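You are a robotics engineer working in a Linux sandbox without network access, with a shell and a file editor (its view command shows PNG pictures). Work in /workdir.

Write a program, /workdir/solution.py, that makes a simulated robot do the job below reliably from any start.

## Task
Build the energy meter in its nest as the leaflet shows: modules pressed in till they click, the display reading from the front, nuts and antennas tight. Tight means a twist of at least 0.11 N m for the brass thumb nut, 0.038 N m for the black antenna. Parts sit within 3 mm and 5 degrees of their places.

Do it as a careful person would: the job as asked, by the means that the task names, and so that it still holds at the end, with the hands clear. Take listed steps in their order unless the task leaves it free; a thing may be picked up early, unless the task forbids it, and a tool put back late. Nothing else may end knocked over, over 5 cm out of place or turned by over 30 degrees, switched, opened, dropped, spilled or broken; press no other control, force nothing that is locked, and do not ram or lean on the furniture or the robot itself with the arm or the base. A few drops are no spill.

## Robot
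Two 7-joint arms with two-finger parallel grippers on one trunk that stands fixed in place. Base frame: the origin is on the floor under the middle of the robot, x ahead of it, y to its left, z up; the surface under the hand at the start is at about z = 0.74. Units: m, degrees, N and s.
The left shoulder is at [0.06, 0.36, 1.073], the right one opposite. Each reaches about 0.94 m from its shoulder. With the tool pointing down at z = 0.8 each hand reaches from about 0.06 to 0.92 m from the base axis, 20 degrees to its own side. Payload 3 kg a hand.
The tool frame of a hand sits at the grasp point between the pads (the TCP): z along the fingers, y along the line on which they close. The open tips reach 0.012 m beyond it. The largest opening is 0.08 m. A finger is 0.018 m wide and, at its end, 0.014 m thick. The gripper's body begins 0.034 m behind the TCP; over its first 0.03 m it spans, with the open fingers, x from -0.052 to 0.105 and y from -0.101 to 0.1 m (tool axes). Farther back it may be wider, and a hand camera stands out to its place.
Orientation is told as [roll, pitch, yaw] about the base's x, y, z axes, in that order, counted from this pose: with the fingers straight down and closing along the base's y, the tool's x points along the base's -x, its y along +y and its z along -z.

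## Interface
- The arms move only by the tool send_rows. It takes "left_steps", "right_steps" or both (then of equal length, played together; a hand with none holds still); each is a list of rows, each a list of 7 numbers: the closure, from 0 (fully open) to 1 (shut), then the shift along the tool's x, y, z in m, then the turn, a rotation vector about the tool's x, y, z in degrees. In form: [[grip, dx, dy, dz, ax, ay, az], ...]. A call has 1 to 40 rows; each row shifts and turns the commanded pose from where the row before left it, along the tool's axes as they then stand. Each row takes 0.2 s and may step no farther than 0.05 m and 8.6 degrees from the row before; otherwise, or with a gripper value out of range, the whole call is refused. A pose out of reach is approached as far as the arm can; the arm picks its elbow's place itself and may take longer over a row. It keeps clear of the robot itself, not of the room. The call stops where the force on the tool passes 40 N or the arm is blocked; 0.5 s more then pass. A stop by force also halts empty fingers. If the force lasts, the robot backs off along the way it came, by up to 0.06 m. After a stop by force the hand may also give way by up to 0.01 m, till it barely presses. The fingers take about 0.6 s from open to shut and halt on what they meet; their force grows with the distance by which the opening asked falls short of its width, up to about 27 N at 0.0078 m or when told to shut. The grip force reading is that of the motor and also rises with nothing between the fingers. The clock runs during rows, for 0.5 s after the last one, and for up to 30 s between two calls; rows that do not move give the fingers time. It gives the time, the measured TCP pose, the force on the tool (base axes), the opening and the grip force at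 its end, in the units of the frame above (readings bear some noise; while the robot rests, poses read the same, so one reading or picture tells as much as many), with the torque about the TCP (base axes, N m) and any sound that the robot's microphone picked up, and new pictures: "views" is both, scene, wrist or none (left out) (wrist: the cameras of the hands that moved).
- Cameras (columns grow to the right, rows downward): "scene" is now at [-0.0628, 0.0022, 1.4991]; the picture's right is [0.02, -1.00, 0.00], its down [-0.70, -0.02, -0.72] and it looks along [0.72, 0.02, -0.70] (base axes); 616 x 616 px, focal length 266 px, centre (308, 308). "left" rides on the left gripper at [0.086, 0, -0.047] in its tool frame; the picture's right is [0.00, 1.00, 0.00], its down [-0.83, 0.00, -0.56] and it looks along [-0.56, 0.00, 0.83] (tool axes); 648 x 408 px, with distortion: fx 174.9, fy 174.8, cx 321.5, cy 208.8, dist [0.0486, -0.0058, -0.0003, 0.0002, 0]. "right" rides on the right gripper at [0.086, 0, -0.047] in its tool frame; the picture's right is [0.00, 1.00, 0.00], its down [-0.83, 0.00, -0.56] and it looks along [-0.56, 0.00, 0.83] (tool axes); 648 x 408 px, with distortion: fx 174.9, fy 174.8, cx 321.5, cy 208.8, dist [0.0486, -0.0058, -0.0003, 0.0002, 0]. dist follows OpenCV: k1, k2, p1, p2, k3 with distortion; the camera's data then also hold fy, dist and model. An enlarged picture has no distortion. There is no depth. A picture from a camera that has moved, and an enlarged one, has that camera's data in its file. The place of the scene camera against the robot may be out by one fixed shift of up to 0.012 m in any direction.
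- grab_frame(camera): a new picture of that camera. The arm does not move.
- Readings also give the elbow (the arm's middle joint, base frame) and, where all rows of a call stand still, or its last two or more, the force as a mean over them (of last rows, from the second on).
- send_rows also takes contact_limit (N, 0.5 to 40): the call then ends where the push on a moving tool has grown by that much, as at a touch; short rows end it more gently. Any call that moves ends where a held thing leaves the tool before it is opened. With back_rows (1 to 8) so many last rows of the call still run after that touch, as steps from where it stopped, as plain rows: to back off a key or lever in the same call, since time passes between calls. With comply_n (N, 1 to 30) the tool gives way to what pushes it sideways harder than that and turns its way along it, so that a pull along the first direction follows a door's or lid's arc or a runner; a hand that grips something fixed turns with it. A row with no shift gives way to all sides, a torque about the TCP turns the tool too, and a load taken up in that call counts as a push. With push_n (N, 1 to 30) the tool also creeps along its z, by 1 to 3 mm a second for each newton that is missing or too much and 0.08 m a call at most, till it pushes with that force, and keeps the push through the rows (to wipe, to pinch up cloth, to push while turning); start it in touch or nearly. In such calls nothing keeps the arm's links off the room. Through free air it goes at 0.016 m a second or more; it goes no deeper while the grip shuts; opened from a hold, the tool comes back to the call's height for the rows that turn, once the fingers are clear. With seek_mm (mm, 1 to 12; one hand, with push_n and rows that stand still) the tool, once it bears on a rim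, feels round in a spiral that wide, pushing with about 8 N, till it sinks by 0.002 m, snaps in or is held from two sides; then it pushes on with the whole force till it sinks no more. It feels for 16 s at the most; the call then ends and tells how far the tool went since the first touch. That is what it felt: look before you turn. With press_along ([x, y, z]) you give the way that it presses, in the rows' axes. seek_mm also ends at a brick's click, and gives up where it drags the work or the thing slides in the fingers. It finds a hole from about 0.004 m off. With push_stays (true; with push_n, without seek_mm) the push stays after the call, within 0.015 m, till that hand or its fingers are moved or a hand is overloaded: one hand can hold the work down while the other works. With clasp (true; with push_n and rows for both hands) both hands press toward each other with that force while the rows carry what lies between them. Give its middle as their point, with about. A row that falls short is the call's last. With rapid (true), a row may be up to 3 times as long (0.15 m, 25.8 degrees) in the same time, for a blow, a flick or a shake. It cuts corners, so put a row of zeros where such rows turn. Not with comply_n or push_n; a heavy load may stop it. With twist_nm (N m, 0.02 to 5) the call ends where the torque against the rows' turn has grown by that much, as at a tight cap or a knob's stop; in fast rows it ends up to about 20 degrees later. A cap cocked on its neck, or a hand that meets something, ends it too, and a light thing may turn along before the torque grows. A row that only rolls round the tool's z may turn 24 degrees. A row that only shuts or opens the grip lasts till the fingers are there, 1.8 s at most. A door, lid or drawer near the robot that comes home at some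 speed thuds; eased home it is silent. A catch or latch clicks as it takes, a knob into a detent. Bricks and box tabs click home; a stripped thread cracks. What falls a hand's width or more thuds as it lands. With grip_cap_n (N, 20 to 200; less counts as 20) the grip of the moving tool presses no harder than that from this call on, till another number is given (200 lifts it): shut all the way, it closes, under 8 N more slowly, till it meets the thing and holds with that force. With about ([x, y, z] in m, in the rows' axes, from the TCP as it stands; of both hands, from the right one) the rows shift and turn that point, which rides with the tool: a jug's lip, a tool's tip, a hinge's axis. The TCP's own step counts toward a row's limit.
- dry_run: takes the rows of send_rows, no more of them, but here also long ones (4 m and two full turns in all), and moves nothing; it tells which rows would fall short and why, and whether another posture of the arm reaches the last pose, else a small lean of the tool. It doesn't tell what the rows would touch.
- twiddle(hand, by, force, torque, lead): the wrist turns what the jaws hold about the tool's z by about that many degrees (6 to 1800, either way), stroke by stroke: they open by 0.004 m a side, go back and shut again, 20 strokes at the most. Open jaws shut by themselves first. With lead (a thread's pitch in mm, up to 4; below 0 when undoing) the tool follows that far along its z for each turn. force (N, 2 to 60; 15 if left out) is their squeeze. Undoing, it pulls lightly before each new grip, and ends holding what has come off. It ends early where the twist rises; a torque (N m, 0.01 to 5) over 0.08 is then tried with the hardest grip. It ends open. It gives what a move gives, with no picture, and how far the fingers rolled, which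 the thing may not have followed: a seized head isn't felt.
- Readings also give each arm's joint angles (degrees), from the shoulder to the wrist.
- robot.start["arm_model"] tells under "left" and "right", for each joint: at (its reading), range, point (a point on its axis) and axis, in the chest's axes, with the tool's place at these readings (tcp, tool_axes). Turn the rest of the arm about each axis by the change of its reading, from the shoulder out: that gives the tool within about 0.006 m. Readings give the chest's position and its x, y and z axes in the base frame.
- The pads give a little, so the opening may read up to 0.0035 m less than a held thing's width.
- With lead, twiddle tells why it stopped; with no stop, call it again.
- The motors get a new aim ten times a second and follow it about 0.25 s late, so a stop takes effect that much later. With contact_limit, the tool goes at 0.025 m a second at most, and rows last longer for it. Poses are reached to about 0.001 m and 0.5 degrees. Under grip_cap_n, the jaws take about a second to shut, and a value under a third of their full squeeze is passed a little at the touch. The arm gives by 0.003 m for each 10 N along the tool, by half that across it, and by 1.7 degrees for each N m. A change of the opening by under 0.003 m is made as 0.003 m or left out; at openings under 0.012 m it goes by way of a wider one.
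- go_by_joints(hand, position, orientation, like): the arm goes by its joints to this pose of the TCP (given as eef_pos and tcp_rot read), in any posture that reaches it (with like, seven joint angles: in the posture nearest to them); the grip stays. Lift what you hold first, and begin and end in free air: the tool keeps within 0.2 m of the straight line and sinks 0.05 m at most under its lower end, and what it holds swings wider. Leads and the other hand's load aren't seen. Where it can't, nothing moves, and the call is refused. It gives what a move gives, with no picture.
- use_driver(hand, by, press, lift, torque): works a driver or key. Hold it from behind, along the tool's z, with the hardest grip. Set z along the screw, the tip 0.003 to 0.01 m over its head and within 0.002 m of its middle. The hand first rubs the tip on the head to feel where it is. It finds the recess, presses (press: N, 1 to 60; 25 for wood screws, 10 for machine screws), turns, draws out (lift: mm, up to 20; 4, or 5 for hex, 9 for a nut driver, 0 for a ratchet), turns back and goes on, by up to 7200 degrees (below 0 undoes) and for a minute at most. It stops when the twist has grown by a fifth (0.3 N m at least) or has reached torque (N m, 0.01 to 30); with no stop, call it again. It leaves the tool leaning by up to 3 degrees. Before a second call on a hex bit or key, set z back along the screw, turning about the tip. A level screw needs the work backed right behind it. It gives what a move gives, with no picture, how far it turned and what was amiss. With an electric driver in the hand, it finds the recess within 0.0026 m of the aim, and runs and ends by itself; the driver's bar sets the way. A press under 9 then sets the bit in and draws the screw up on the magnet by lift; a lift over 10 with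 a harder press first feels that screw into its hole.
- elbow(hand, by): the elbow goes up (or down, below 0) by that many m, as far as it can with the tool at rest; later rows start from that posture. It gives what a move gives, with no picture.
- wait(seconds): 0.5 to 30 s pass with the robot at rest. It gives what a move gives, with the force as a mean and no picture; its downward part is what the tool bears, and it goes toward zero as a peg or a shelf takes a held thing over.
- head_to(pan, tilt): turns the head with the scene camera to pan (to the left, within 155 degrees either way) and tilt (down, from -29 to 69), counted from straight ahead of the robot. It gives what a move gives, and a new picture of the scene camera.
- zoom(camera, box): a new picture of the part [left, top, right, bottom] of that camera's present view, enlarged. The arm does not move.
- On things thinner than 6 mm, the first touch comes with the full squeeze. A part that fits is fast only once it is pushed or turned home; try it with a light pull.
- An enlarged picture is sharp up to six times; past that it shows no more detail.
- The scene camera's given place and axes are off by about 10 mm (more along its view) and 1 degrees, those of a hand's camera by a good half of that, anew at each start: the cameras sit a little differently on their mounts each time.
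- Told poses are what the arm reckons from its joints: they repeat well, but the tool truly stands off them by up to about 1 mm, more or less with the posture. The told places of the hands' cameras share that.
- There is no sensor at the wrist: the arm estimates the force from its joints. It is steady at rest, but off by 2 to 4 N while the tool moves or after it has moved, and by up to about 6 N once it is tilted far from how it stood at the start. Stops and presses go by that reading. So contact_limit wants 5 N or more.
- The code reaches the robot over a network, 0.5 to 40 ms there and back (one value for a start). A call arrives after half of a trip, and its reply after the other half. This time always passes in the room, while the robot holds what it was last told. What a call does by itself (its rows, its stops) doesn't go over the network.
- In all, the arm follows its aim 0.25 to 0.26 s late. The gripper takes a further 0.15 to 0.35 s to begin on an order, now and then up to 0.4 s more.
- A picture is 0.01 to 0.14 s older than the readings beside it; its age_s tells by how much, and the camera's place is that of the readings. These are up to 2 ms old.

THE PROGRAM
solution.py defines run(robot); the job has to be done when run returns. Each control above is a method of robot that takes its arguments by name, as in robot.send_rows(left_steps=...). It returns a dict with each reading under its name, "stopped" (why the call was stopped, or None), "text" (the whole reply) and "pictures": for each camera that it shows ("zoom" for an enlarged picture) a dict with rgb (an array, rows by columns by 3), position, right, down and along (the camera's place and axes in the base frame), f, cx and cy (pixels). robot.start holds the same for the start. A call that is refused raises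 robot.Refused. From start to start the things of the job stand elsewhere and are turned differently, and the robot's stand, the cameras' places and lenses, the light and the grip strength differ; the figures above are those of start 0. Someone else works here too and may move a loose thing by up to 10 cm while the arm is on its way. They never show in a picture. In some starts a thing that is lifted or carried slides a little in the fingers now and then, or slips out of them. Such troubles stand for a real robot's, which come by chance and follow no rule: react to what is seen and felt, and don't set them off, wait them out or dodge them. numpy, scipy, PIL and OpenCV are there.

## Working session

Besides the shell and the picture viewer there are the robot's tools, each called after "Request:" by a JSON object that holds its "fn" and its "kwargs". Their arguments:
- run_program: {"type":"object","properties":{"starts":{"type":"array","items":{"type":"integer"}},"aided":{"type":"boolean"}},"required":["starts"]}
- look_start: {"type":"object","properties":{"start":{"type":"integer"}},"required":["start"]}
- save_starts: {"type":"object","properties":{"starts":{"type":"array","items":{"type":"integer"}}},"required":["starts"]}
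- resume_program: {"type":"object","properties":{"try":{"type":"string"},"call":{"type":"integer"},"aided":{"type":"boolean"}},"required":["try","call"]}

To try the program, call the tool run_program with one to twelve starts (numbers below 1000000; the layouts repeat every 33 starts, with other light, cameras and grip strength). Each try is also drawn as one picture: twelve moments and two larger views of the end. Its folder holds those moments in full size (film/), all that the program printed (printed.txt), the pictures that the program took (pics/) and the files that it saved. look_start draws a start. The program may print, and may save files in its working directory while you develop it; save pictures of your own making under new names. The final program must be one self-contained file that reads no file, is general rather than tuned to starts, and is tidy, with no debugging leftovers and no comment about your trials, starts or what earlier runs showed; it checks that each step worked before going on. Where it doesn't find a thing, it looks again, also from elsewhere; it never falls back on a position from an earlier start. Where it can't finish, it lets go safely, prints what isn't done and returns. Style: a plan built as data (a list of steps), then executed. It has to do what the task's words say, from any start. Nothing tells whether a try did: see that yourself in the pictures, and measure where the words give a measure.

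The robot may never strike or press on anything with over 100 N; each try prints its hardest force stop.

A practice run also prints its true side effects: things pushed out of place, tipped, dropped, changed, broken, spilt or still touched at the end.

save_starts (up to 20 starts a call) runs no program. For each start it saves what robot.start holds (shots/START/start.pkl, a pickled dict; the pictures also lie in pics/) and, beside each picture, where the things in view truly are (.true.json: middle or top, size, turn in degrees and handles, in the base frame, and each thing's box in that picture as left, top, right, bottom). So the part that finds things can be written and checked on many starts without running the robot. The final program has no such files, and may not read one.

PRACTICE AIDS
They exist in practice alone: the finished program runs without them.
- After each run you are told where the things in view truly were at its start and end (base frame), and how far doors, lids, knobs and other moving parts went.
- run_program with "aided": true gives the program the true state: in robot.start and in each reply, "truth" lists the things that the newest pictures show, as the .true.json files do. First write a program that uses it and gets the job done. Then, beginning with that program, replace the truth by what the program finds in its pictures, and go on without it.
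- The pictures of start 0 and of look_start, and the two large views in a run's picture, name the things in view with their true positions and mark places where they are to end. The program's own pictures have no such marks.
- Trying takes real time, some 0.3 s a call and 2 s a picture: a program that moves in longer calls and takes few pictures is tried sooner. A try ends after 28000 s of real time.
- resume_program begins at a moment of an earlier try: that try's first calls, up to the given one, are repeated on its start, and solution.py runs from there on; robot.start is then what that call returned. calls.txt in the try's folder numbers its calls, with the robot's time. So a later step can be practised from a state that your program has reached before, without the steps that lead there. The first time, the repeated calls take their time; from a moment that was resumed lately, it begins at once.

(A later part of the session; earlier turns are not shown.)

```bash
cd /workdir/dev; cat src/80_*
```

```text
# ---------------------------------------------------------------- the job

@dataclass
class Step:
    """What is done with a part: its place in the nest's frame, how far above that it first meets the meter, and its thread."""
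    action: str
    kind: Kind = None
    at: tuple = None
    entry: float = 0.0
    torque: float = 0.0
    lead: float = 0.0

    def __str__(self):
        return f"{self.action.replace('_', ' ')} {self.kind.name if self.kind else ''}".strip()


PLAN = [
    Step("take_bearings"),
    Step("survey"),
    Step("set_aside", ANTENNA),
    Step("lay", POWER, (0, 0, 6.4), 52.2),
    Step("press", SUPPLY, (-54, 0, 14.4), 4.5),
    *(Step("press", TRANSFORMER, (x, 0, 15.9), 4.5) for x in (-22, 2, 26)),
    *(Step("lay", SPACER, (*stud, 18.4), 50.6) for stud in STUDS),
    Step("lay", LOGIC, (0, 0, 32), 26.6),
    Step("press", DISPLAY, (-48, 0, 38.5), 4.5),
    Step("press", RADIO, (22, 0, 38.2), 4.5),
    Step("lay", COVER, (-15, 0, 50), 25),
    *(Step("screw", NUT, (*stud, 56.5), 7, 0.11, 0.8) for stud in STUDS),
    *(Step("screw", ANTENNA, (*post, 73), 6.5, 0.038, 0.7) for post in POSTS),
]
STAGES = spots((-205, -265, -325), np.arange(-240, 241, 60), 0)
ASIDE = spots(np.arange(-350, -159, 20), np.arange(-460, 461, 20), 0)
HOVER = 40.0
TRIES = 7


class Job(Workplace):
    """Carries out the steps of the plan."""

    def strain_over(self, places):
        """How hard it is for the better arm to take something that stands at each of the places."""
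        return np.min([arm.strain(np.array([tool_pose(place + 30 * UP) for place in places])) for arm in self.arms], axis=0)

    def stages(self, part):
        """Free places on the front of the table, first those that are near, easy to reach and have room round them."""
        places = apply(self.bench, STAGES)
        room = free_room(places, self.obstacles(part)[2:])
        cost = np.linalg.norm(places - part.pose[:3, 3], axis=1) - 4 * room + 1000 * np.maximum(self.strain_over(places) - 0.8, 0)
        free = (room > part.kind.radius + (5 if part.kind.flat else 25)) & (STAGES[:, 0] - part.kind.radius > TABLE_EDGE)
        return [places[i] for i in np.argsort(cost) if free[i]]

    def choose(self, kind):
        """The loose part of a kind that stands most in the way."""
        if self.missing(kind):
            self.search(kind)
        parts = [part for part in self.loose if part.kind is kind]
        if not parts:
            raise Trouble(f"no {kind.name} is to be seen")
        return min(parts, key=lambda part: np.linalg.norm(part.pose[:3, 3] - self.nest[:3, 3]))

    def fetch(self, part, target, fitting):
        """Take a part so that it can be put at the target, if need be by setting it down and taking it anew."""
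        for _ in range(9):
            self.inspect(part)
            stages, obstacles = self.stages(part)[:6], self.obstacles(part)
            move = plan_move(self.arms, part.kind, part.pose, target, fitting, stages, obstacles)
            if move.cost == np.inf:
                move = plan_rough_move(self.arms, part.kind, part.pose, stages, obstacles)
            if self.reach_for(part, move):
                self.take(part, move)
                if move.last:
                    return
                self.set_down(move.goal)
        raise Trouble(f"the {part.kind.name} does not come to lie right")

    def reach_for(self, part, move):
        """Bring the open fingers over a part; whether it lies the way round that the move was planned for."""
        arm, guise = move.arm, part.belief.argmax()
        arm.opening = min(move.width + 2 * ROOM, FULL_GAP)
        self.travel(arm, raised(part.pose @ move.grasp, HOVER))
        arm.settle()
        self.look_again(arm, part)
        return part.belief.argmax() == guise

    def take(self, part, move):
        arm, tool = move.arm, part.pose @ move.grasp
        arm.go(raised(tool, HOVER - 3))
        if arm.feel(tool, 9):
            if arm.pose[2, 3] - tool[2, 3] > 2:
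                raise Trouble(f"the fingers met something on the way to the {part.kind.name}")
            arm.go(raised(arm.pose, 0.8))
        arm.settle()
        move.grasp = move.grasp @ shift(*apply(inv(tool), arm.pose[:3, 3]) * [1, 0, 1])
        arm.grip(0, rows=3)
        self.held, self.move = part, move
        if not self.holds():
            raise Trouble(f"the fingers missed the {part.kind.name}")
        arm.go(raised(arm.aim, 25), step=10)
        if not move.rough and not -4 < arm.gap - move.width < 1.5:
            move.rough = True
            raise Trouble(f"the {part.kind.name} sits askew in the fingers")

    def holds(self):
        return self.move.arm.gap > 3

    def check_grip(self):
        if not self.holds():
            raise Trouble(f"the {self.held.kind.name} has slipped from the fingers")

    def check_hold(self):
        """Find how the held part sits in the fingers; the picture that shows it."""
        arm, part = self.move.arm, self.held
        self.check_grip()
        view = self.picture(arm, corners(arm.pose @ inv(self.move.grasp) @ box(*(np.abs(part.kind.hull).max(0) + 7))))
        fit = held_pose(part.look, view, view.tool @ inv(self.move.grasp))
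        if fit.share < 0.25:
            self.move.rough = True
            raise Trouble(f"the {part.kind.name} sits askew in the fingers")
        self.move.grasp = inv(fit.pose) @ view.tool
        return view

    def release(self):
        arm, part = self.move.arm, self.held
        part.pose = arm.pose @ inv(self.move.grasp)
        self.held = None
        arm.grip(min(max(self.move.width, arm.gap) + 2 * ROOM, FULL_GAP), rows=3)
        arm.go(raised(arm.aim, 25), step=10)

    def set_down(self, goal):
        move = self.move
        self.travel(move.arm, raised(goal @ move.grasp, 20))
        move.arm.settle()
        if not move.rough:
            self.check_hold()
        move.arm.feel(raised(goal @ move.grasp, -3 if move.rough else -0.8), 6, step=2)
        self.check_grip()
        self.release()

    def put_back(self):
        """Lay the held part on a stage, the way up that it lay when it was taken, or else back where it lay."""
        part, move = self.held, self.move
        goals = np.array([resting(part.kind, spin @ squared(part.kind, part.pose), floor) @ inv(squared(part.kind, part.pose)) @ part.pose
                          for floor in self.stages(part) for spin in SPINS[::2]] + [part.pose])
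        costs = hand_costs([move.arm], goals @ move.grasp, np.full(len(goals), move.width + 2 * ROOM), self.obstacles())[0]
        costs[-1] = 99
        self.set_down(goals[np.argmin(costs + np.arange(len(goals)) / 120)])

    def set_aside(self, step):
        """Stand the antennas well away from everything else, for near the nest they block the hands."""
        while np.linalg.norm((part := self.choose(step.kind)).pose[:3, 3] - self.nest[:3, 3]) < 150:
            self.fetch(part, resting(step.kind, np.eye(4), self.out_of_the_way(part)), False)
            self.set_down(self.move.goal)

    def out_of_the_way(self, part):
        """A free place that is within reach, and far from the stages and from parts of other kinds."""
        places = apply(self.bench, ASIDE)
        others = np.concatenate([[self.bench @ box((-330, 0), 150, 40)], *(other.solid for other in self.loose if other.kind is not part.kind)])
        cost = (900 * np.maximum(self.strain_over(places + 40 * UP) - 0.72, 0) - free_room(places, others) - 0.3 * np.abs(ASIDE[:, 1])
                + 40 * np.maximum(45 - free_room(places, self.obstacles(part)[2:]), 0))
        return places[cost.argmin()]

    def approaches(self, step):
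        """Fetch a part and, a few times over, hold it just above its place; each time, the tool's pose at which it is home."""
        base = Part(NEST, self.nest)
        if step.action == "press" or step.kind is ANTENNA:
            base = [part for part in self.fitted if part.kind in (POWER, LOGIC)][-1]
        self.fetch(self.choose(step.kind), self.nest @ shift(*step.at), True)
        for _ in range(3):
            home = self.align(step, base)
            yield home
            self.move.arm.go(raised(home, step.entry + 5), step=10)
        raise Trouble(f"the {step.kind.name} does not go into its place")

    def align(self, step, base):
        """Bring the held part over its place on the base, by pictures of both; the tool's pose at which it is home."""
        move, arm, pose, views = self.move, self.move.arm, base.pose, []
        place, whole = inv(base.pose) @ move.goal, box(97, 34, (0, 57 * (base.kind is NEST)))

        def noted(view):
            view.screen = np.concatenate([view.screen, view.tool @ inv(move.grasp) @ step.kind.solid])
            return view

        if step.kind.flat:
            self.travel(arm, shift(*self.bench[:3, :3] @ (-110, 0, step.entry + 20)) @ move.goal @ move.grasp)
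            arm.settle()
            self.check_hold()
            views.append(noted(self.picture(arm, corners(pose @ whole))))
        for _ in range(3):
            self.travel(arm, raised(pose @ place @ move.grasp, step.entry + 6))
            arm.settle()
            seen = [noted(self.check_hold())] + (views or [noted(self.picture(arm, corners(pose @ whole)))])
            pose = fit_pose(seen, seen_edges(base.kind.edges), base.pose, [1.5, 1.5, 1, 0.1, 0.1, 0.5], (2.5, 1.5, 1, 0.6, 0.4)).pose
            home = pose @ place @ move.grasp
            if angle(home[:3, 2], -UP) > 4 or step.kind.round and np.linalg.norm((home - pose @ place)[:2, 3]) > 2:
                raise Trouble(f"the {step.kind.name} has turned in the fingers")
            if apart(arm.pose, raised(home, step.entry + 6))[0] < 3:
                break
        arm.go(raised(home, step.entry + 4))
        arm.settle()
        return home

    def over(self, home):
        """How far the working hand is above the pose at which its part is home."""
        return self.move.arm.pose[2, 3] - home[2, 3]

    def count_in(self, part):
        """Count a part as fitted if the hand's camera shows it in its place."""
        arm, part.pose = self.move.arm, self.move.goal
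        arm.settle()
        fit = refine(part.look, self.close_up(arm, part), part.pose)
        if fit.share < SEEN / 2 or part.kind.flat and max(apart(fit.pose, part.pose)) > 3.5:
            raise Trouble(f"the {part.kind.name} is not seen in its place")
        self.loose.remove(part)
        self.fitted.append(part)

    def lay(self, step):
        """Lower a part over the studs till it rests on what is under it."""
        for attempt, home in enumerate(self.approaches(step)):
            arm, part = self.move.arm, self.held
            if self.thread(step, home, attempt > 0):
                for _ in range(4):
                    arm.feel(raised(arm.aim, home[2, 3] - 1 - arm.aim[2, 3]), 10)
                    arm.settle()
                    self.check_grip()
                    if self.over(home) < 2.5:
                        self.release()
                        return self.count_in(part)

    def thread(self, step, home, seek):
        """Bring the held part down over the tips of the studs; whether it went on without catching on one."""
        arm, grasp = self.move.arm, self.move.grasp
        arm.feel(raised(home, step.entry - 5), 10, step=1.5)
        arm.settle()
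        if step.kind.flat:
            self.check_hold()
        elif seek and self.over(home) > step.entry - 3:
            arm.push(10, seek_mm=3)
        return self.over(home) < step.entry - 3 and apart(grasp, self.move.grasp)[1] < 2

    def press(self, step):
        """Press a module into its socket till it clicks: in the fingers, and failing that with their tips."""
        for home in self.approaches(step):
            arm, part = self.move.arm, self.held
            arm.clicked = False
            arm.feel(home, 7, step=1)
            arm.push(28, seek_mm=3)
            self.check_grip()
            if arm.clicked or self.over(home) < 2:
                self.release()
                if not arm.clicked:
                    self.press_top(arm, part)
                return self.count_in(part)

    def press_top(self, arm, part):
        top = raised(part.pose, part.kind.hull[:, 2].max() + TIP)[:3, 3]
        touching = tool_pose(top, tool_angles(arm.aim)[0])
        arm.opening = 2
        arm.go(raised(touching, 8), step=4)
        arm.feel(raised(touching, -3), 7, step=1.5)
        arm.push(32)
        arm.go(raised(arm.aim, 25), step=10)
        if not arm.clicked:
            raise Trouble(f"the {part.kind.name} does not click")

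    def screw(self, step):
        """Set a nut or an antenna on its thread and turn it till it is tight."""
        for home in self.approaches(step):
            arm, part = self.move.arm, self.held
            arm.feel(home, 5, step=1)
            arm.push(8, seek_mm=2)
            self.check_grip()
            if self.over(home) < step.entry - 0.6:
                self.held, part.pose = None, arm.pose @ inv(self.move.grasp)
                self.tighten(step, part, home)
                arm.go(raised(arm.aim, 25), step=10)
                return self.count_in(part)

    def tighten(self, step, part, home):
        arm = self.move.arm
        start, rolled = arm.pose[:3, 3], 0
        for _ in range(7):
            turned, tight = arm.twist(900, 1.4 * step.torque, step.lead)
            rolled += turned
            if tight and turned < 100:
                return
            height = max(start[2] - step.lead * rolled / 360, home[2, 3])
            arm.go(tool_pose((*start[:2], height), tool_angles(arm.aim)[0]))
        raise Failure(f"the {step.kind.name} does not get tight")

    def recover(self):
        """Lift the hands clear, and lay down what is still held."""
        for arm in self.arms:
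            if not arm.parked:
                arm.settle()
                if self.held and arm is self.move.arm and not self.holds():
                    self.lose(self.held, arm.pose[:3, 3])
                arm.go(raised(arm.aim, np.clip(TABLE_HEIGHT + 120 - arm.aim[2, 3], 5, 60)), step=15)
        if self.held:
            self.put_back()

    def carry_out(self, step):
        """Do a step, and after trouble try it again; whether it got done."""
        self.doubts, action = 0, getattr(self, step.action)
        for attempt in range(TRIES):
            try:
                if attempt:
                    self.recover()
                action(*[step] * bool(step.kind))
                return True
            except Exception as trouble:
                print(f"{step}: {trouble}")
                if isinstance(trouble, Failure):
                    break
        return False

    def withdraw(self):
        """Leave the work with empty hands."""
        for attempt in range(0 if self.bench is None else 3):
            try:
                if attempt or self.held:
                    self.recover()
                return self.park()
            except Exception as trouble:
                print(f"withdraw: {trouble}")


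def run(robot):
    job = Job(robot)
    undone = list(itertools.dropwhile(job.carry_out, PLAN))
    job.withdraw()
    print("Not done: " + ", ".join(map(str, undone)) if undone else "The meter is built.")
```

```bash
cd /workdir/dev; cat rec.py; cat lg all.sh res.sh build.sh st.py ov.py t_truth.py; ls /workdir/runs | tail -20
```

```text
# ---- dev recorder
import pickle as _pk, sys as _sys, time as _time, traceback as _tb, os as _os, functools as _ft
np.set_printoptions(precision=2,suppress=True,linewidth=200)
_log=open('log.txt','w',buffering=1); _t0=_time.time(); _R=[None]
_print=print
def L(*a): _print('%4d %4.0fs'%(_R[0].n if _R[0] else 0,_time.time()-_t0),*a,file=_log)
def D(T): return f'{T[:3,3].round(1)} y{heading(T):.1f} t{angle(T[:3,2],UP):.1f}'
def DT(T): return f'{T[:3,3].round(1)} {tool_angles(T).round(1)}'
_LIMIT=@END@; _ts=[_time.time()]
class _Out(BaseException): pass
class Rec:
    def __init__(s,robot):
        s._r=robot; s.start=robot.start; s.Refused=robot.Refused; s.n=0; s.f=open('calls.pkl','wb'); s.k=0; _R[0]=s
        _pk.dump(('start',{},s._slim(robot.start)),s.f)
    def _slim(s,r):
        r=dict(r); r['pictures']={k:{a:b for a,b in p.items() if a!='rgb'} for k,p in (r.get('pictures') or {}).items()}; return r
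    def __getattr__(s,name):
        def call(**kw):
            s.n+=1
            if _time.time()>_LIMIT or _time.time()-_ts[0]>1100: L('!! TIME'); raise _Out()
            r=getattr(s._r,name)(**kw); _pk.dump((name,kw,s._slim(r)),s.f); s.f.flush()
            h=kw.get('hand') or ('left' if 'left_steps' in kw else 'right' if 'right_steps' in kw else None)
            odd=[l for l in r['text'].split('\n') if l and not l.startswith(('clock','left_','right_','left joints','right joints','chest','head pan','truth'))]
            opts={k:v for k,v in kw.items() if not k.endswith('_steps')}
            if name=='elbow': L('   . elbow',h,r[h+'_joint angles'])
            elif name!='zoom' and h and (odd or opts and opts!={'contact_limit':9} or r['stopped']):
                L('   .',name,opts,np.array(r[h+'_eef_pos'])*1000,'F',r[h+'_contact_force'],'gap %.1f'%(r[h+'_finger_gap']*1000),'|'.join(odd).replace('the force on the tool changed by as much as was asked','touch').split('; the commanded')[0][:500])
            elif name=='wait' and odd: L('   . wait','|'.join(odd)[:300])
            return r
        return call
def keep(name,view,**more):
    d={k:v for k,v in vars(view).items() if k in ('pose','f','centre','screen','tool')}
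    d['rgb']=cv2.imencode('.jpg',np.clip(view.rgb*200,0,255).round().astype(np.uint8),[1,97,cv2.IMWRITE_JPEG_SAMPLING_FACTOR,0x111111])[1]; d['white']=200; d.update(more); _pk.dump(d,open(name+'.view','wb'))
def _nm(v):
    if not hasattr(v,'name'): v.name='v%04d'%_R[0].n; _R[0].k+=1; v.name+='' if not _os.path.exists(v.name+'.view') else '_%d'%_R[0].k; keep(v.name,v)
    return v.name
_fits=open('fits.pkl','wb')
def _rec(tag,kind,views,pose,**more):
    _pk.dump(dict(tag=tag,kind=kind,views=[_nm(v) for v in views],pose=pose,n=_R[0].n,screens=[v.screen.astype('f4') for v in views],**more),_fits); _fits.flush()
def _wrap(owner,name,after):
    f=owner[name] if isinstance(owner,dict) else getattr(owner,name)
    @_ft.wraps(f)
    def g(*a,**k):
        t=_time.time(); r=f(*a,**k); after(r,_time.time()-t,*a,**k); return r
    if isinstance(owner,dict): owner[name]=g
    else: setattr(owner,name,g)
_G=globals(); _KINDS={k:v for k,v in _G.items() if isinstance(v,Kind)}; _KINDS['PLATED']=MARKED[TRANSFORMER]
_se=seen_edges
def seen_edges(edges):
    f=_se(edges); f.kind=([n for n,k in _KINDS.items() if k.edges is edges]+['BENCH'])[0]; return f
def _kn(kind): return [n for n,k in _KINDS.items() if k is kind][0]
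def _fp(r,t,views,edges_in,prior,*a,**k):
    who=_sys._getframe(2).f_code.co_name
    if who in ('locate','refine','fitted','<genexpr>'): return
    kind=getattr(edges_in,'kind',None); ax=k.get('axes',a[2] if len(a)>2 else np.eye(4))
    L('  fit',who,kind,'%.2f'%r.share,D(r.pose),'moved',(r.pose-prior)[:3,3]@ax[:3,:3],rotvec(r.pose@inv(prior))@ax[:3,:3]); _rec(who,kind,views,r.pose,prior=prior,share=r.share)
_wrap(_G,'fit_pose',_fp)
_wrap(_G,'locate',lambda r,t,kind,view,ground,place,reach: (L('  locate',kind.name,'%.2f'%r.share,D(r.pose),'off',r.pose[:3,3]-place),_rec('locate',_kn(kind),[view],r.pose,place=place,bench=ground.bench,share=r.share)))
_wrap(_G,'refine',lambda r,t,kind,view,pose: (L('  '+_sys._getframe(2).f_code.co_name[:8].replace('look_aga','refine'),kind.name,'%.2f'%r.share,D(r.pose),'moved',(r.pose-pose)[:3,3]),_rec('refine',_kn(kind),[view],r.pose,prior=pose,share=r.share)))
_wrap(_G,'detect',lambda r,t,kind,view,ground,*a: (L('  detect',kind.name,'%.0fs'%t,' '.join('%.2f'%f.share for f in r[:STOCK[kind]+2])),[_rec('detect',_kn(kind),[view],f.pose,bench=ground.bench,share=f.share) for f in r[:STOCK[kind]]]))
_wrap(_G,'plan_move',lambda m,t,*a: L('  plan %.0fs'%t,m.arm.name,DT(a[2]@m.grasp),'>',DT(m.goal@m.grasp),'w',m.width,'last',m.last,'cost %.1f'%m.cost))
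_wrap(Part,'read_mark',lambda r,t,p,view: p.kind.mark is not None and L('  mark',[np.round(mark_match(p.kind,view,p.frame@g),2).tolist() for g in p.kind.guises],p.belief))
class _P(_pk.Pickler):
    def persistent_id(s,o): return _kn(o) if isinstance(o,Kind) else 'robot' if isinstance(o,Rec) else None
class _U(_pk.Unpickler):
    def persistent_load(s,i): return _R[0] if i=='robot' else _KINDS[i]
    def find_class(s,m,n): return _G[n] if n in ('Job','Arm','Camera','Part','Move') else super().find_class(m,n)
def _plain(o):
    if isinstance(o,(Job,Arm,Camera,Part,Move)): return o
def snap(job,tag):
    import types
    mod=_sys.modules.setdefault(__name__,types.ModuleType(__name__))
    for n in ('Job','Arm','Camera','Part','Move'): setattr(mod,n,_G[n])
    for c in [job.head]+[a.camera for a in job.arms]: c.lens={k:v for k,v in c.lens.items() if k!='rgb'}
    for a in job.arms: a.reply=_R[0]._slim(a.reply)
    with open(f'state_{tag}.pkl','wb') as f: _P(f).dump((_R[0].n,job))
    L('SNAP',tag,'call',_R[0].n,'rss',__import__('resource').getrusage(0).ru_maxrss//1024,'cpu %.0f'%_time.process_time())
def unsnap(path):
    n,job=_U(open(path,'rb')).load(); _R[0].n=n
    for a in job.arms: a.read(_R[0].start); a.aim=a.pose.copy(); a.straighten()
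    return job

_wrap(_G,'held_pose',lambda r,t,kind,v,q: (L('  hold',kind.name,'%.2f'%r.share,D(r.pose),'moved',(r.pose-q)[:3,3]@v.tool[:3,:3],rotvec(r.pose@inv(q))@v.tool[:3,:3]),_rec('hold',_kn(kind),[v],r.pose,prior=q,share=r.share)))
_wrap(Job,'find_mat',lambda r,t,*a: L('  mat',D(r)))
_wrap(Job,'find_nest',lambda r,t,*a: L('  nest',D(r[1]),'%.2f'%heading(r[1]),'tool',DT(r[0])))
_wrap(Job,'true_up',lambda r,t,*a: L('  trued',D(r),'%.2f'%heading(r)))
_wrap(_G,'least_squares',lambda r,t,*a,**k: L('  lsq',r.x,r.fun[3:]))
_wrap(Job,'align',lambda h,t,job,*a: (setattr(job,'home',h),L('  home',DT(h))))
_wrap(Arm,'push',lambda r,t,arm,*a,**k: L('  pushed',arm.pose[:3,3],arm.force,arm.clicked))
def print(*a):
    e=_sys.exc_info()[1]; _print(*a)
    L('!!',*a,'' if e is None or isinstance(e,Trouble) else _tb.format_exc()[-700:].replace('\n','\n!!'))
def steps(job,i0,i1):
    for i,step in list(enumerate(PLAN))[i0:i1]:
        snap(job,i); L('STEP',i,step); _ts[0]=_time.time()
        if not job.carry_out(step): L('!! GAVE UP',i); return False
    snap(job,min(i1,len(PLAN))); return True
#!/bin/bash
# lg RUN [N] [grep -v pattern]
grep -v "${3:-  mark\|refine\|elbow}" /workdir/runs/$1/log.txt | grep -v '^    \|^  File' | cut -c1-330 | tail -${2:-40}
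#!/bin/bash
# all.sh J MIN [driver]: whole tries up to step J that end MIN minutes from now
cd /workdir/dev; sed "s/@J@/$1/" ${3:-d_all.py} > /tmp/drv.py; MIN=$2 ./build.sh /tmp/drv.py; python3 smoke.py 2>&1 | grep -v '^!!\| !! \|smoke' | tail -5; date
#!/bin/bash
# res.sh RUN I J [driver]: build a program that resumes at step I of RUN and stops before J
cd /workdir/dev; sed "s/@RUN@/$1/; s/@I@/$2/g; s/@J@/$3/" ${4:-d_res.py} > /tmp/drv.py; ./build.sh /tmp/drv.py; grep "SNAP $2 " ../runs/$1/log.txt
#!/bin/bash
# usage: build.sh [driver.py]  -> /workdir/solution.py and dev/lib.py
cd /workdir/dev; cat src/*.py > lib.py
if [ -n "$1" ]; then cat lib.py rec.py "$1" | sed "s/@END@/$(( $(date +%s) + 60*${MIN:-80} ))/" > ../solution.py; else cp lib.py ../solution.py; fi
python3 -m py_compile ../solution.py && rm -rf ../__pycache__
"""load a snapped job offline: from st import *; job=state('020_start6',3)"""
import pickle,lib,numpy as np
from lib import *
np.set_printoptions(precision=2,suppress=True,linewidth=200)
KINDS={k:v for k,v in vars(lib).items() if isinstance(v,Kind)}; KINDS['PLATED']=MARKED[TRANSFORMER]
class U(pickle.Unpickler):
    def persistent_load(s,i): return None if i=='robot' else KINDS[i]
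    def find_class(s,m,n): return getattr(lib,n) if n in ('Job','Arm','Camera','Part','Move') else super().find_class(m,n)
def state(run,i): return U(open(f'/workdir/runs/{run}/state_{i}.pkl','rb')).load()[1]
def D(T): return f'{T[:3,3].round(1)} y{heading(T):.1f} t{angle(T[:3,2],UP):.1f}'
def DT(T): return f'{T[:3,3].round(1)} {tool_angles(T).round(1)}'
def why(job,tool,width,but=None):
    ob=job.obstacles(but)
    for name,sol in (('fingers',fingers(width+2*ROOM)),('hand',HAND)):
        c=[clearance((tool@sol)[None],o[None])[0] for o in ob]; i=int(np.argmin(c))
        print('   ',name,'%.1f'%c[i],'ob',i,ob[i][:3,3].round(0),np.linalg.norm(ob[i][:3,:3],axis=0).round(1),end='')
    print('  strain',[round(float(a.strain(tool[None])[0]),2) for a in job.arms])
"""ov.py RUN COLS SIZE sel...   sel: call numbers a-b, tag or KIND names (all must match); 'raw' = no dots, 'wide' = whole picture"""
from dv import *
def fits(run):
    f=open(f'/workdir/runs/{run}/fits.pkl','rb'); out=[]
    while True:
        try: out.append(pickle.load(f))
        except (EOFError,pickle.UnpicklingError): return out
def views(run,r):
    vs=[load(f'/workdir/runs/{run}/{n}.view') for n in r['views']]
    for v,s in zip(vs,r['screens']): v.screen=s.astype(float)
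    return vs
def tile(v,k,pose,size,label,raw=False,margin=1.25):
    p=v.aimed_at(pose[:3,3],k.radius*margin,k.radius*margin*2/size); return upright(v,bgr(p) if raw else drawn(p,k,pose),label)
if __name__=='__main__':
    sel=sys.argv[4:]; ims=[]; size=int(sys.argv[3])
    for run in sys.argv[1].split(','):
      for r in fits(run):
        rng=[s for s in sel if s[0].isdigit()]; tags=[s for s in sel if s.islower() and s not in('raw','wide','last')]; kinds=[s for s in sel if s.isupper()]
        if rng and not any(int(s.split('-')[0])<=r['n']<=int(s.split('-')[-1]) for s in rng): continue
        if tags and r['tag'] not in tags or kinds and r['kind'] not in kinds or r['kind'] in (None,'BENCH'): continue
        for v in views(run,r)[-1 if 'last' in sel else 0:]:
            k=getattr(lib,r['kind']); lab=f"{r['n']} {r['tag'][:6]} {r['share']:.2f}"
            ims.append(cv2.resize(upright(v,bgr(v) if 'raw' in sel else drawn(v,k,r['pose']),lab),None,fx=size/v.rgb.shape[1],fy=size/v.rgb.shape[1]) if 'wide' in sel else tile(v,k,r['pose'],size,lab,'raw' in sel))
    mont(ims,int(sys.argv[2]),rot=False); print(len(ims))
import pickle,sys
def calls(run):
    f=open(f'/workdir/runs/{run}/calls.pkl','rb'); C=[]
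    while True:
        try: C.append(pickle.load(f))
        except Exception: return C
if __name__=='__main__':
    C=calls(sys.argv[1]); last=None
    for i in range(int(sys.argv[3]),int(sys.argv[4])):
        for x in C[i][2].get('truth') or []:
            s=(x['centre'],x['yaw'],x['tilt'])
            if sys.argv[2] in x['name'] and s!=last: print(i,C[i][0],x['name'],*s); last=s
020_start0
020_start1
020_start2
020_start3
020_start4
020_start6
021_start1
021_start2
021_start3
021_start4
021_start6
021_start7
022_start0
022_start1
022_start2
022_start4
022_start5
022_start6
022_start7
022_start8
```

```bash
cd /workdir; for i in 0 1 2 4 5 6 7 8; do echo == $i; grep -E "lsq|trued|TROUBLE|Trouble" runs/022_start$i/log.txt | cut -c1-220 | head -24; done
```

```text
== 0
  30   54s   lsq [ 0.06 -0.    0.09 -0.29 -0.13 -0.16 -0.06] [-0.02 -0.72 -3.12 -0.4   0.39  0.    0.19  0.66  1.67  0.72 -0.1  -0.05 -0.17  0.04  0.1   0.08  1.39  0.04]
  30   54s   trued [644.3 -10.9 739.1] y-0.1 t0.0 -0.15
  41   79s   lsq [-0.07 -0.23 -0.    0.26  1.3   0.51  0.17] [ 0.1  -0.56 -0.51  0.48  0.28  0.03  0.88 -0.05  0.34  0.29 -0.11 -0.08 -1.16  0.63  0.13  0.08 -0.47  0.05]
  41   79s   trued [644.9  -9.4 739.7] y0.1 t0.0 0.08
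== 1
  30   66s   lsq [ 0.06  0.11  0.13 -0.01  0.9   0.06 -0.08] [-0.12 -0.41  0.04 -0.05  0.33 -0.18 -0.06  0.12  0.1  -0.13  0.13 -0.03  0.18  0.27 -0.14  0.53  1.03  0.22]
  30   66s   trued [645.  140.  739.5] y-0.1 t0.0 -0.06
  41   84s   lsq [ 0.06 -0.38 -0.09 -0.45  0.17 -0.97 -0.08] [-0.01 -0.01 -1.09  1.01  0.37 -0.07  0.47 -0.42  0.25  0.29  0.1   0.05 -0.46  0.43  0.57 -0.34  0.9   0.02]
  41   84s   trued [644.5 139.3 738.5] y-0.1 t0.0 -0.06
== 2
  30   65s   lsq [ 0.36 -0.04  0.39 -1.85 -0.51  0.   -0.49] [-0.07 -0.84 -4.45 -0.14  1.72 -0.4   0.66  0.25  1.05  1.23  0.7   0.12 -0.55  0.44  0.26  0.18  1.36  0.26]
  30   65s   trued [694.9  -9.7 739.8] y0.1 t0.0 0.08
  41   84s   lsq [ 0.12 -0.13  0.27 -2.14 -1.2  -0.15 -0.7 ] [ 0.09 -0.31 -0.75  0.39 -0.44 -0.13  0.2  -0.51  0.05  0.96 -0.57 -0.12 -0.29  1.13  0.65  0.54  0.39  0.26]
  41   84s   trued [694.6 -10.4 739.7] y-0.1 t0.0 -0.13
== 4
  30   52s   lsq [ 0.06  0.24 -0.   -0.11  1.28 -0.68  0.05] [-0.07 -0.28 -0.61  0.46 -0.08 -0.23 -0.41 -0.02  0.45  0.34  0.19 -0.04  0.5   0.3   0.11  0.44  0.73  0.28]
  30   52s   trued [645.4  90.2 739.7] y0.1 t0.0 0.08
  41   77s   lsq [ 0.01 -0.11 -0.05 -0.36  1.66 -0.97  0.  ] [ 0.06  0.04 -0.35 -0.01  0.12 -0.07  0.54 -0.3   0.71  0.85 -0.25 -0.04 -0.63  0.26 -0.26  0.66  0.09  0.12]
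  41   77s   trued [645.2  90.6 739.4] y0.0 t0.0 0.03
== 5
  30   65s   lsq [ 0.15 -0.14  0.13 -0.72 -0.46 -0.24 -0.11] [ 0.    0.15 -0.9  -0.05 -0.44 -0.2   0.39 -0.12  0.51 -0.26  0.53  0.09 -0.39 -0.03  0.22 -0.19  0.7   0.11]
  30   65s   trued [645.   40.  740.3] y0.0 t0.0 0.04
  41   83s   lsq [ 0.02 -0.3   0.27 -0.96 -1.3  -1.29 -0.32] [ 0.21  0.03 -0.67 -0.28 -0.41  0.04  0.13 -0.6   0.34  0.54  0.28  0.1  -0.35  0.56  0.24 -0.01  0.01 -0.14]
  41   83s   trued [644.8  39.2 739.3] y-0.2 t0.0 -0.17
== 6
  30   53s   lsq [ 0.03 -0.    0.2  -0.04 -0.03 -0.78 -0.24] [ 0.06 -0.41 -0.53 -0.6   0.75 -0.03  0.47  0.23  1.14  0.17  0.26 -0.11 -0.55  0.16 -0.29  0.02  0.63  0.15]
  30   53s   trued [694.6  40.3 739.9] y-0.0 t0.0 -0.01
  41   78s   lsq [-0.01 -0.15  0.01  0.64 -0.57  0.12 -0.37] [ 0.09 -0.04 -1.09  0.88  0.19  0.02  1.01 -0.87  1.22  0.77  0.05 -0.13 -1.35  0.97 -0.03  0.34  0.12  0.11]
  41   78s   trued [695.3  39.7 740.8] y-0.1 t0.0 -0.14
== 7
  30   67s   lsq [ 0.13 -0.01  0.02 -0.29  0.1   0.22  0.03] [ 0.56 -1.21 -2.25 -0.07  0.9   0.04  0.02  0.12  1.41  0.75  0.84 -0.06 -0.59  0.87  0.1  -0.25  2.15  0.03]
  30   67s   trued [644.9 139.7 739.4] y0.1 t0.0 0.05
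  41   86s   lsq [ 0.07 -0.1   0.04 -0.33  0.86  0.65 -0.09] [-0.18 -0.37 -0.76  1.11 -0.21 -0.14  0.42 -0.23  0.44  0.68 -0.38  0.02 -0.22  0.7   0.2   0.13  0.71  0.12]
  41   86s   trued [644.9 140.5 739.8] y-0.1 t0.0 -0.06
== 8
  30   54s   lsq [ 0.01 -0.   -0.01  0.21  0.61 -0.16  0.03] [-0.03 -0.24 -0.35 -0.33  0.2  -0.02  0.09  0.42  0.85 -0.14  0.28  0.09 -0.05 -0.16 -0.33  0.79  0.78 -0.07]
  30   54s   trued [644.6  40.6 739.7] y0.0 t0.0 0.03
  41   78s   lsq [-0.01 -0.32 -0.06  0.31  0.28 -0.54  0.07] [ 0.32  0.3  -0.05  0.05  0.51 -0.01  0.37 -0.07  0.02  1.1   0.26  0.03 -0.87 -0.22  0.02  0.66  0.91 -0.02]
  41   78s   trued [644.7  40.3 739.3] y0.1 t0.0 0.06
```

```bash
cd /workdir/dev; echo == 1; ./lg 022_start1 60; echo == 7; ./lg 022_start7 70
```

```text
== 1
 116  524s   plan 0s left [746.3 -25.6 769.5] [-90.1   0.    0. ] > [644.8 193.6 784.9] [-90.1   0.    0. ] w 34.0 last True cost 2.2
 128  560s   hold supply module 0.97 [644.4 193.9 780.6] y-90.1 t0.2 moved [0.03 0.02 0.01] [ 0.05  0.26 -0.03]
 129  561s   fit align POWER 0.80 [645.3 140.4 763.4] y-90.2 t0.0 moved [0.57 0.77 1.02] [-0.05  0.   -0.11]
 131  563s   home [645.5 194.7 786. ] [-90.2  -0.3  -0. ]
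 132  569s    . send_rows {'contact_limit': 7} [644.9 194.4 786.4] F [1.8, -0.1, 0.7] gap 33.3 
 133  597s    . send_rows {'push_n': 28, 'seek_mm': 3} [643.6 193.  785.4] F [0.4, -1.0, 1.7] gap 33.3 the left tool went since the first touch: [-0.0018, -0.0013, -0.001]|heard: snap|stopped in row 3 (left hand): it sank and bears again, or is held from two sides
 133  597s   pushed [643.6 193.  785.4] [ 0.4 -1.   1.7] True
 137  603s   count_in supply module 0.38 [643.7 193.7 771. ] y-89.9 t0.0 moved [-1.09  0.05  0.67]
 137  603s SNAP 5 call 137 rss 700 cpu 77
 137  603s STEP 5 press transformer
 140  611s   locate transformer 0.63 [771.3  67.4 754.3] y61.3 t90.0 off [3.54 1.2  0.28]
 144  627s   plan 6s left [769.6  68.  764.7] [174.9  12.    0. ] > [441.  140.6 755.8] [30. 12. -0.] w 19.0 last False cost 5.6
 156  668s   hold transformer 0.98 [439.7 139.8 765.9] y124.9 t90.1 moved [0.2  0.03 0.33] [-0.06 -0.04  0.05]
 157  674s    . send_rows {'contact_limit': 6} [441.6 141.2 757.4] F [0.5, -0.5, 1.5] gap 18.4 stopped in row 13 (left hand): touch
 162  682s   locate transformer 0.55 [439.9 140.5 746.5] y128.1 t90.0 off [-0.06  0.25 -0.41]
 162  684s   plan 2s left [445.7 130.4 756.1] [119.6 -35.   -0. ] > [329.5 200.  760.2] [-0. 55.  0.] w 20.0 last False cost 4.3
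 176  730s   hold transformer 0.95 [320.1 200.  768.9] y-180.0 t0.1 moved [-0.17  0.11 -1.08] [-0.03  0.07  0.05]
 177  735s    . send_rows {'contact_limit': 6} [328.4 199.6 761.3] F [0.6, -1.3, 1.5] gap 19.0 stopped in row 13 (left hand): touch
 182  744s   locate transformer 0.43 [319.1 199.8 749.1] y-0.2 t0.0 off [ 0.18  0.06 -1.68]
 182  744s   plan 0s right [319.1 199.8 762.1] [179.8   0.    0. ] > [644.8 161.6 784.9] [89.9  0.   0. ] w 20.0 last True cost 1.9
 195  776s   hold transformer 0.94 [644.6 160.9 780.3] y90.0 t0.3 moved [0.24 0.01 0.46] [-0.06 -0.35  0.03]
 196  777s   fit align POWER 0.42 [645.2 139.7 761.9] y-90.0 t0.0 moved [ 0.46  0.02 -0.45] [ 0.   -0.    0.02]
 198  779s   home [645.2 161.2 783.2] [90.   0.3  0.1]
 199  783s    . send_rows {'contact_limit': 7} [644.7 161.  785.5] F [-0.3, 0.0, 1.1] gap 19.4 stopped in row 10 (right hand): touch
 200  806s    . send_rows {'push_n': 28, 'seek_mm': 3} [645.1 158.9 784. ] F [1.3, 1.3, 1.6] gap 19.4 the right tool went since the first touch: [-0.0002, -0.0026, -0.001]|heard: snap|stopped in row 3 (right hand): it sank and bears again, or is held from two sides
 200  806s   pushed [645.1 158.9 784. ] [1.3 1.3 1.6] True
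 204  812s   count_in transformer 0.54 [645.4 158.8 772.7] y90.4 t0.0 moved [ 0.57 -2.86  0.79]
 204  812s SNAP 6 call 204 rss 700 cpu 90
 204  812s STEP 6 press transformer
 207  818s   locate transformer 0.58 [ 753.1 -166.8  754.1] y-87.3 t90.0 off [ 2.77 -1.26  0.12]
 211  832s   plan 6s right [ 753.4 -164.4  763.9] [78.6 12.   0. ] > [320.2 -98.8 755.8] [60. 12.  0.] w 20.0 last False cost 5.2
 223  862s   hold transformer 0.93 [319.9 -99.8 765.2] y-97.7 t90.2 moved [-0.07 -0.03 -0.08] [ 0.03 -0.   -0.01]
 224  865s    . send_rows {'contact_limit': 6} [321.4 -97.2 756.1] F [-0.4, -0.3, 1.2] gap 19.4 stopped in row 13 (right hand): touch
 231  881s   locate transformer 0.25 [320.6 -97.8 746.7] y-113.3 t90.0 off [0.2  1.17 0.28]
 231  883s   plan 2s left [326.6 -87.7 756.4] [-120.4  -35.    -0. ] > [327.9 -95.2 760.2] [30. 55.  0.] w 20.0 last False cost 3.6
 240  906s    . send_rows {} [ 342.1 -114.8  809.1] F [0.9, -1.3, 0.8] gap 19.0 left hand out of reach, approached as far as the arm can: row 10 (row 10: joint 6, 7 at its end (1 is at the shoulder); short by 0.005 m and 5.0 degrees)
 240  906s !! press transformer: the left arm fell short 
 242  908s    . send_rows {} [ 341.1 -113.6  820.2] F [-0.5, -1.8, 1.7] gap 19.0 left hand out of reach, approached as far as the arm can: row 3 (row 3: joint 6, 7 at its end (1 is at the shoulder); short by 0.014 m and 1.0 degrees)
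 242  908s !! press transformer: the left arm fell short 
 244  911s    . send_rows {} [ 339.9 -111.8  832.8] F [-0.3, -2.3, 1.1] gap 19.0 left hand out of reach, approached as far as the arm can: row 3 (row 3: joint 6, 7 at its end (1 is at the shoulder); short by 0.015 m and 1.0 degrees)
 244  911s !! press transformer: the left arm fell short 
 246  913s    . send_rows {} [ 339.5 -110.8  844.7] F [0.0, -2.6, 1.5] gap 19.0 left hand out of reach, approached as far as the arm can: row 3 (row 3: joint 6, 7 at its end (1 is at the shoulder); short by 0.012 m and 1.0 degrees)
 247  915s    . send_rows {} [ 338.7 -109.9  851.1] F [0.1, -1.4, 2.5] gap 19.0 left hand out of reach, approached as far as the arm can: row 3 (row 3: joint 6, 7 at its end (1 is at the shoulder); short by 0.007 m and 1.0 degrees)
 247  915s !! press transformer: the left arm fell short 
 252  924s   hold transformer 0.99 [320.  -99.8 766.6] y123.3 t89.9 moved [ 0.14  0.08 -0.25] [ 0.06 -0.   -0.02]
 253  928s    . send_rows {'contact_limit': 6} [325.1 -90.3 755.9] F [-1.1, -1.2, 4.3] gap 19.0 
 256  935s    . send_rows {} [421.3 195.7 936.3] F [-1.2, -1.6, 1.6] gap 26.2 left hand out of reach, approached as far as the arm can: row 20 (row 20: joint 6, 7 at its end (1 is at the shoulder); short by 0.021 m and 4.0 degrees)
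 256  935s !! press transformer: the left arm fell short 
 259  938s    . send_rows {} [420.7 196.  938.9] F [-0.9, -1.9, 0.4] gap 26.2 left hand out of reach, approached as far as the arm can: row 1 (row 1: joint 6, 7 at its end (1 is at the shoulder); short by 0.007 m and 2.0 degrees)
 259  938s !! press transformer: the left arm fell short 
 262  940s    . send_rows {} [420.3 196.4 942.9] F [0.5, -3.0, 1.8] gap 26.2 left hand out of reach, approached as far as the arm can: row 1 (row 1: joint 6, 7 at its end (1 is at the shoulder); short by 0.007 m and 2.0 degrees)
 262  940s !! press transformer: the left arm fell short 
 262  940s !! GAVE UP 6
 262  940s RESULT False
 263  941s    . send_rows {} [423.  203.4 943.1] F [-0.4, -1.4, 0.5] gap 26.2 left hand out of reach, approached as far as the arm can: row 2 (row 2: joint 6, 7 at its end (1 is at the shoulder); short by 0.021 m and 4.0 degrees)
 263  941s !! withdraw: the left arm fell short 
 266  944s    . send_rows {} [422.  203.3 946.6] F [0.4, -2.6, 1.4] gap 26.2 left hand out of reach, approached as far as the arm can: row 1 (row 1: joint 6, 7 at its end (1 is at the shoulder); short by 0.008 m and 2.0 degrees)
 266  944s !! withdraw: the left arm fell short 
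 269  946s    . send_rows {} [427.5 210.5 953.9] F [1.2, -2.0, 1.9] gap 26.2 left hand out of reach, approached as far as the arm can: row 2 (row 2: joint 6, 7 at its end (1 is at the shoulder); short by 0.02 m and 5.0 degrees)
 269  946s !! withdraw: the left arm fell short 
== 7
 145  643s   plan 5s left [756.6  14.5 764.8] [167.4  12.   -0. ] > [ 318.6 -100.6  756.4] [-150.   12.    0.] w 19.0 last False cost 5.3
 157  676s   hold transformer 0.99 [ 319.4 -100.4  766.6] y72.3 t89.9 moved [0.07 0.12 0.19] [-0.03 -0.01  0.04]
 158  680s    . send_rows {'contact_limit': 6} [ 317.9 -101.   757.8] F [-0.1, 0.8, 1.9] gap 18.0 
 163  691s   locate transformer 0.50 [320.  -99.6 746.8] y-92.3 t90.0 off [ 0.07  0.36 -0.44]
 163  692s   plan 1s right [315.4 -91.7 757.7] [119.8  53.   -0. ] > [325.3 -90.4 758.3] [-120.  -37.    0.] w 20.0 last False cost 4.0
 177  734s   hold transformer 0.75 [319.1 -99.5 767.9] y-119.9 t0.1 moved [-0.33  0.04  0.92] [-0.03  0.05  0.02]
 178  738s    . send_rows {'contact_limit': 6} [325.4 -88.1 760.4] F [1.1, -0.9, 3.9] gap 19.0 stopped in row 13 (right hand): touch
 186  759s   locate transformer 0.34 [320.2 -97.4 749.7] y60.6 t0.0 off [ 1.05  1.7  -0.09]
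 186  760s   plan 0s left [320.2 -97.4 762.7] [-119.4   -0.    -0. ] > [644.9 162.1 785.5] [-90.   0.   0.] w 20.0 last True cost 1.2
 198  784s   hold transformer 0.99 [645.2 162.1 783.6] y-90.1 t0.1 moved [0.19 0.18 0.02] [ 0.07 -0.17 -0.02]
 199  785s   fit align POWER 0.82 [644.  139.  763.7] y-89.9 t0.0 moved [-0.86 -1.1   0.67] [0.01 0.   0.05]
 201  787s   home [643.8 160.4 785.8] [-90.    0.2  -0.1]
 202  792s    . send_rows {'contact_limit': 7} [643.9 160.  787.3] F [-1.1, 1.2, 2.6] gap 19.1 
 203  812s    . send_rows {'push_n': 28, 'seek_mm': 3} [646.2 160.  786.3] F [-2.9, 1.5, 5.2] gap 19.1 the left tool went since the first touch: [0.0023, 0.0001, -0.0011]|heard: snap|stopped in row 3 (left hand): it sank and bears again, or is held from two sides
 205  818s   pushed [646.5 160.3 787.9] [-3.2  0.9  0.5] True
 209  822s   count_in transformer 0.31 [646.5 161.4 773.8] y-89.7 t0.0 moved [ 1.64 -0.73  1.3 ]
 209  822s SNAP 6 call 209 rss 695 cpu 89
 209  822s STEP 6 press transformer
 213  831s   locate transformer 0.71 [ 849.6 -113.6  746.4] y38.3 t90.0 off [ 4.69 -0.76 -0.16]
 220  849s   plan 6s right [ 849.6 -115.4  758.7] [-120.1   35.    -0. ] > [320.9 -99.9 758.3] [-0. 35.  0.] w 20.0 last False cost 5.7
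 225  865s    . send_rows {} [ 847.5 -114.7  799.2] F [-1.8, -1.2, 0.7] gap 26.0 right hand out of reach, approached as far as the arm can: row 1 (row 1: joint 2, 7 at its end (1 is at the shoulder); short by 0.005 m and 1.0 degrees)
 226  865s    . send_rows {} [ 847.5 -114.7  799.2] F [-1.8, -1.2, 0.7] gap 26.0 right hand out of reach, approached as far as the arm can: row 1 (row 1: joint 2, 7 at its end (1 is at the shoulder); short by 0.004 m and 1.0 degrees)
 226  865s !! press transformer: the right arm fell short 
 233  881s   locate transformer 0.71 [ 849.6 -113.4  746.3] y-87.8 t90.0 off [-1.21  2.17 -1.07]
 233  889s   plan 7s right [ 849.1 -114.3  758.3] [-120.2   35.    -0. ] > [320.9 -99.9 758.3] [-0. 35.  0.] w 20.0 last False cost 5.7
 239  907s    . send_rows {} [ 847.3 -114.8  798.1] F [-1.0, -2.9, -0.2] gap 26.0 right hand out of reach, approached as far as the arm can: row 1 (row 1: joint 2, 7 at its end (1 is at the shoulder); short by 0.005 m and 1.0 degrees)
 241  910s    . send_rows {'contact_limit': 9} [ 846.2 -115.1  779.9] F [-2.7, -1.6, 0.7] gap 26.0 right hand out of reach, approached as far as the arm can: row 7 (row 7: joint 2, 7 at its end (1 is at the shoulder); short by 0.005 m and 1.0 degrees)
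 243  911s !! press transformer: the fingers missed the transformer 
 250  928s   detect transformer 1s 0.63
 254  935s   locate transformer 0.69 [ 849.5 -114.2  746.4] y-176.5 t90.0 off [-2.11 -0.03 -0.15]
 257  939s   locate transformer 0.70 [ 849.7 -114.   746.5] y-176.2 t90.0 off [ 0.25  0.16 -0.05]
 257  945s   plan 6s right [ 849.2 -114.9  758.3] [-120.   35.    0.] > [320.9 -99.9 758.3] [ 0. 35. -0.] w 20.0 last False cost 5.7
 262  959s    . send_rows {} [ 848.  -114.   799.3] F [-1.7, -2.4, -0.6] gap 26.0 right hand out of reach, approached as far as the arm can: row 1 (row 1: joint 2, 7 at its end (1 is at the shoulder); short by 0.005 m and 1.0 degrees)
 263  960s    . send_rows {} [ 847.2 -115.4  798.3] F [-1.3, -2.4, 0.5] gap 26.0 right hand out of reach, approached as far as the arm can: row 1 (row 1: joint 2, 7 at its end (1 is at the shoulder); short by 0.004 m and 1.0 degrees)
 264  962s    . send_rows {'contact_limit': 9} [ 845.8 -115.   780.2] F [-2.6, -2.2, 0.6] gap 26.0 right hand out of reach, approached as far as the arm can: row 7 (row 7: joint 2, 7 at its end (1 is at the shoulder); short by 0.005 m and 1.0 degrees)
 266  964s !! press transformer: the fingers missed the transformer 
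 273  978s   detect transformer 0s 0.63
 277  989s   locate transformer 0.28 [ 849.2 -113.3  746.7] y64.4 t90.0 off [-1.41  0.31  0.09]
 280  993s   locate transformer 0.28 [ 849.  -113.3  746.7] y-81.1 t90.0 off [-0.19  0.01  0.05]
 288 1014s   plan 6s right [ 849.4 -115.5  758.7] [-120.   35.    0.] > [320.9 -99.9 758.3] [-0. 35.  0.] w 20.0 last False cost 5.7
 293 1031s    . send_rows {} [ 847.4 -114.3  799.4] F [-2.9, -1.9, 0.0] gap 26.0 right hand out of reach, approached as far as the arm can: row 1 (row 1: joint 2, 7 at its end (1 is at the shoulder); short by 0.005 m and 1.0 degrees)
 294 1032s    . send_rows {} [ 847.5 -115.4  798.3] F [-2.2, -1.4, 0.2] gap 26.0 right hand out of reach, approached as far as the arm can: row 1 (row 1: joint 2, 7 at its end (1 is at the shoulder); short by 0.004 m and 1.0 degrees)
 295 1034s    . send_rows {'contact_limit': 9} [ 845.5 -114.8  780.7] F [-2.2, -1.1, 0.7] gap 26.0 right hand out of reach, approached as far as the arm can: row 7 (row 7: joint 2, 7 at its end (1 is at the shoulder); short by 0.005 m and 1.0 degrees)
 297 1036s !! press transformer: the fingers missed the transformer 
 304 1050s   detect transformer 0s 0.62
 308 1061s   locate transformer 0.70 [ 850.5 -113.7  747.2] y46.4 t90.0 off [-1.23  0.34  0.55]
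 311 1064s   locate transformer 0.70 [ 850.4 -114.   747.1] y45.0 t90.0 off [-0.08 -0.26 -0.08]
 319 1090s   plan 6s right [ 849.3 -115.4  758.4] [-120.2   35.     0. ] > [320.9 -99.9 758.3] [-0. 35.  0.] w 20.0 last False cost 5.7
 324 1106s    . send_rows {} [ 847.4 -114.6  799.7] F [-2.2, -1.1, -0.2] gap 26.0 right hand out of reach, approached as far as the arm can: row 1 (row 1: joint 2, 7 at its end (1 is at the shoulder); short by 0.005 m and 1.0 degrees)
 325 1107s    . send_rows {} [ 847.5 -116.2  798.6] F [-2.1, -1.1, -0.4] gap 26.0 right hand out of reach, approached as far as the arm can: row 1 (row 1: joint 2, 7 at its end (1 is at the shoulder); short by 0.004 m and 1.0 degrees)
 326 1108s    . send_rows {'contact_limit': 9} [ 845.8 -115.4  780.6] F [-0.8, -1.8, 0.2] gap 26.0 right hand out of reach, approached as far as the arm can: row 7 (row 7: joint 2, 7 at its end (1 is at the shoulder); short by 0.005 m and 1.0 degrees)
 328 1111s !! press transformer: the fingers missed the transformer 
 335 1125s   detect transformer 0s 0.61
 339 1136s   locate transformer 0.70 [ 850.5 -113.9  747.1] y39.8 t90.0 off [-0.65 -0.04  0.49]
 342 1144s   locate transformer 0.71 [ 850.5 -114.   747.1] y34.5 t90.0 off [-0.   -0.07  0.  ]
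 350 1171s   plan 6s right [ 849.4 -115.4  758.7] [-120.1   35.    -0. ] > [320.9 -99.9 758.3] [-0. 35.  0.] w 20.0 last False cost 5.7
 355 1186s    . send_rows {} [ 847.3 -115.   799.6] F [-1.0, -2.2, -0.6] gap 26.0 right hand out of reach, approached as far as the arm can: row 1 (row 1: joint 2, 7 at its end (1 is at the shoulder); short by 0.005 m and 1.0 degrees)
 356 1187s    . send_rows {} [ 847.5 -115.   797.9] F [-1.4, -2.1, -0.7] gap 26.0 right hand out of reach, approached as far as the arm can: row 1 (row 1: joint 2, 7 at its end (1 is at the shoulder); short by 0.004 m and 1.0 degrees)
 357 1190s    . send_rows {'contact_limit': 9} [ 845.5 -114.9  779.9] F [-0.9, -2.0, 0.2] gap 26.0 right hand out of reach, approached as far as the arm can: row 7 (row 7: joint 2, 7 at its end (1 is at the shoulder); short by 0.005 m and 1.0 degrees)
 359 1192s !! press transformer: the fingers missed the transformer 
 366 1206s   detect transformer 0s 0.62
 369 1210s   locate transformer 0.69 [ 849.8 -113.2  746.5] y46.9 t90.0 off [-1.24 -0.13 -0.08]
 372 1214s   locate transformer 0.66 [ 849.8 -113.3  746.5] y56.6 t90.0 off [-0.01 -0.03 -0.09]
 379 1232s   plan 6s right [ 849.2 -115.4  758.8] [-120.1   35.    -0. ] > [320.9 -99.9 758.3] [-0. 35.  0.] w 20.0 last False cost 5.7
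 384 1251s    . send_rows {} [ 848.3 -115.3  799.6] F [-1.2, -2.4, 0.3] gap 26.0 right hand out of reach, approached as far as the arm can: row 1 (row 1: joint 2, 7 at its end (1 is at the shoulder); short by 0.005 m and 1.0 degrees)
 386 1254s    . send_rows {'contact_limit': 9} [ 845.7 -116.   779.5] F [-1.1, -2.5, 0.0] gap 26.0 right hand out of reach, approached as far as the arm can: row 7 (row 7: joint 2, 7 at its end (1 is at the shoulder); short by 0.005 m and 1.0 degrees)
 388 1256s !! press transformer: the fingers missed the transformer 
 388 1256s !! GAVE UP 6
 388 1256s RESULT False
 393 1272s    . go_by_joints {'hand': 'right', 'position': [0.4, -0.455, 1.0], 'orientation': [0, 0, 0], 'like': [15, -30, 0, 158, 0, 52, 15]} [ 400.3 -455.3 1000.4] F [-0.5, -2.2, 1.2] gap 0.0 
```

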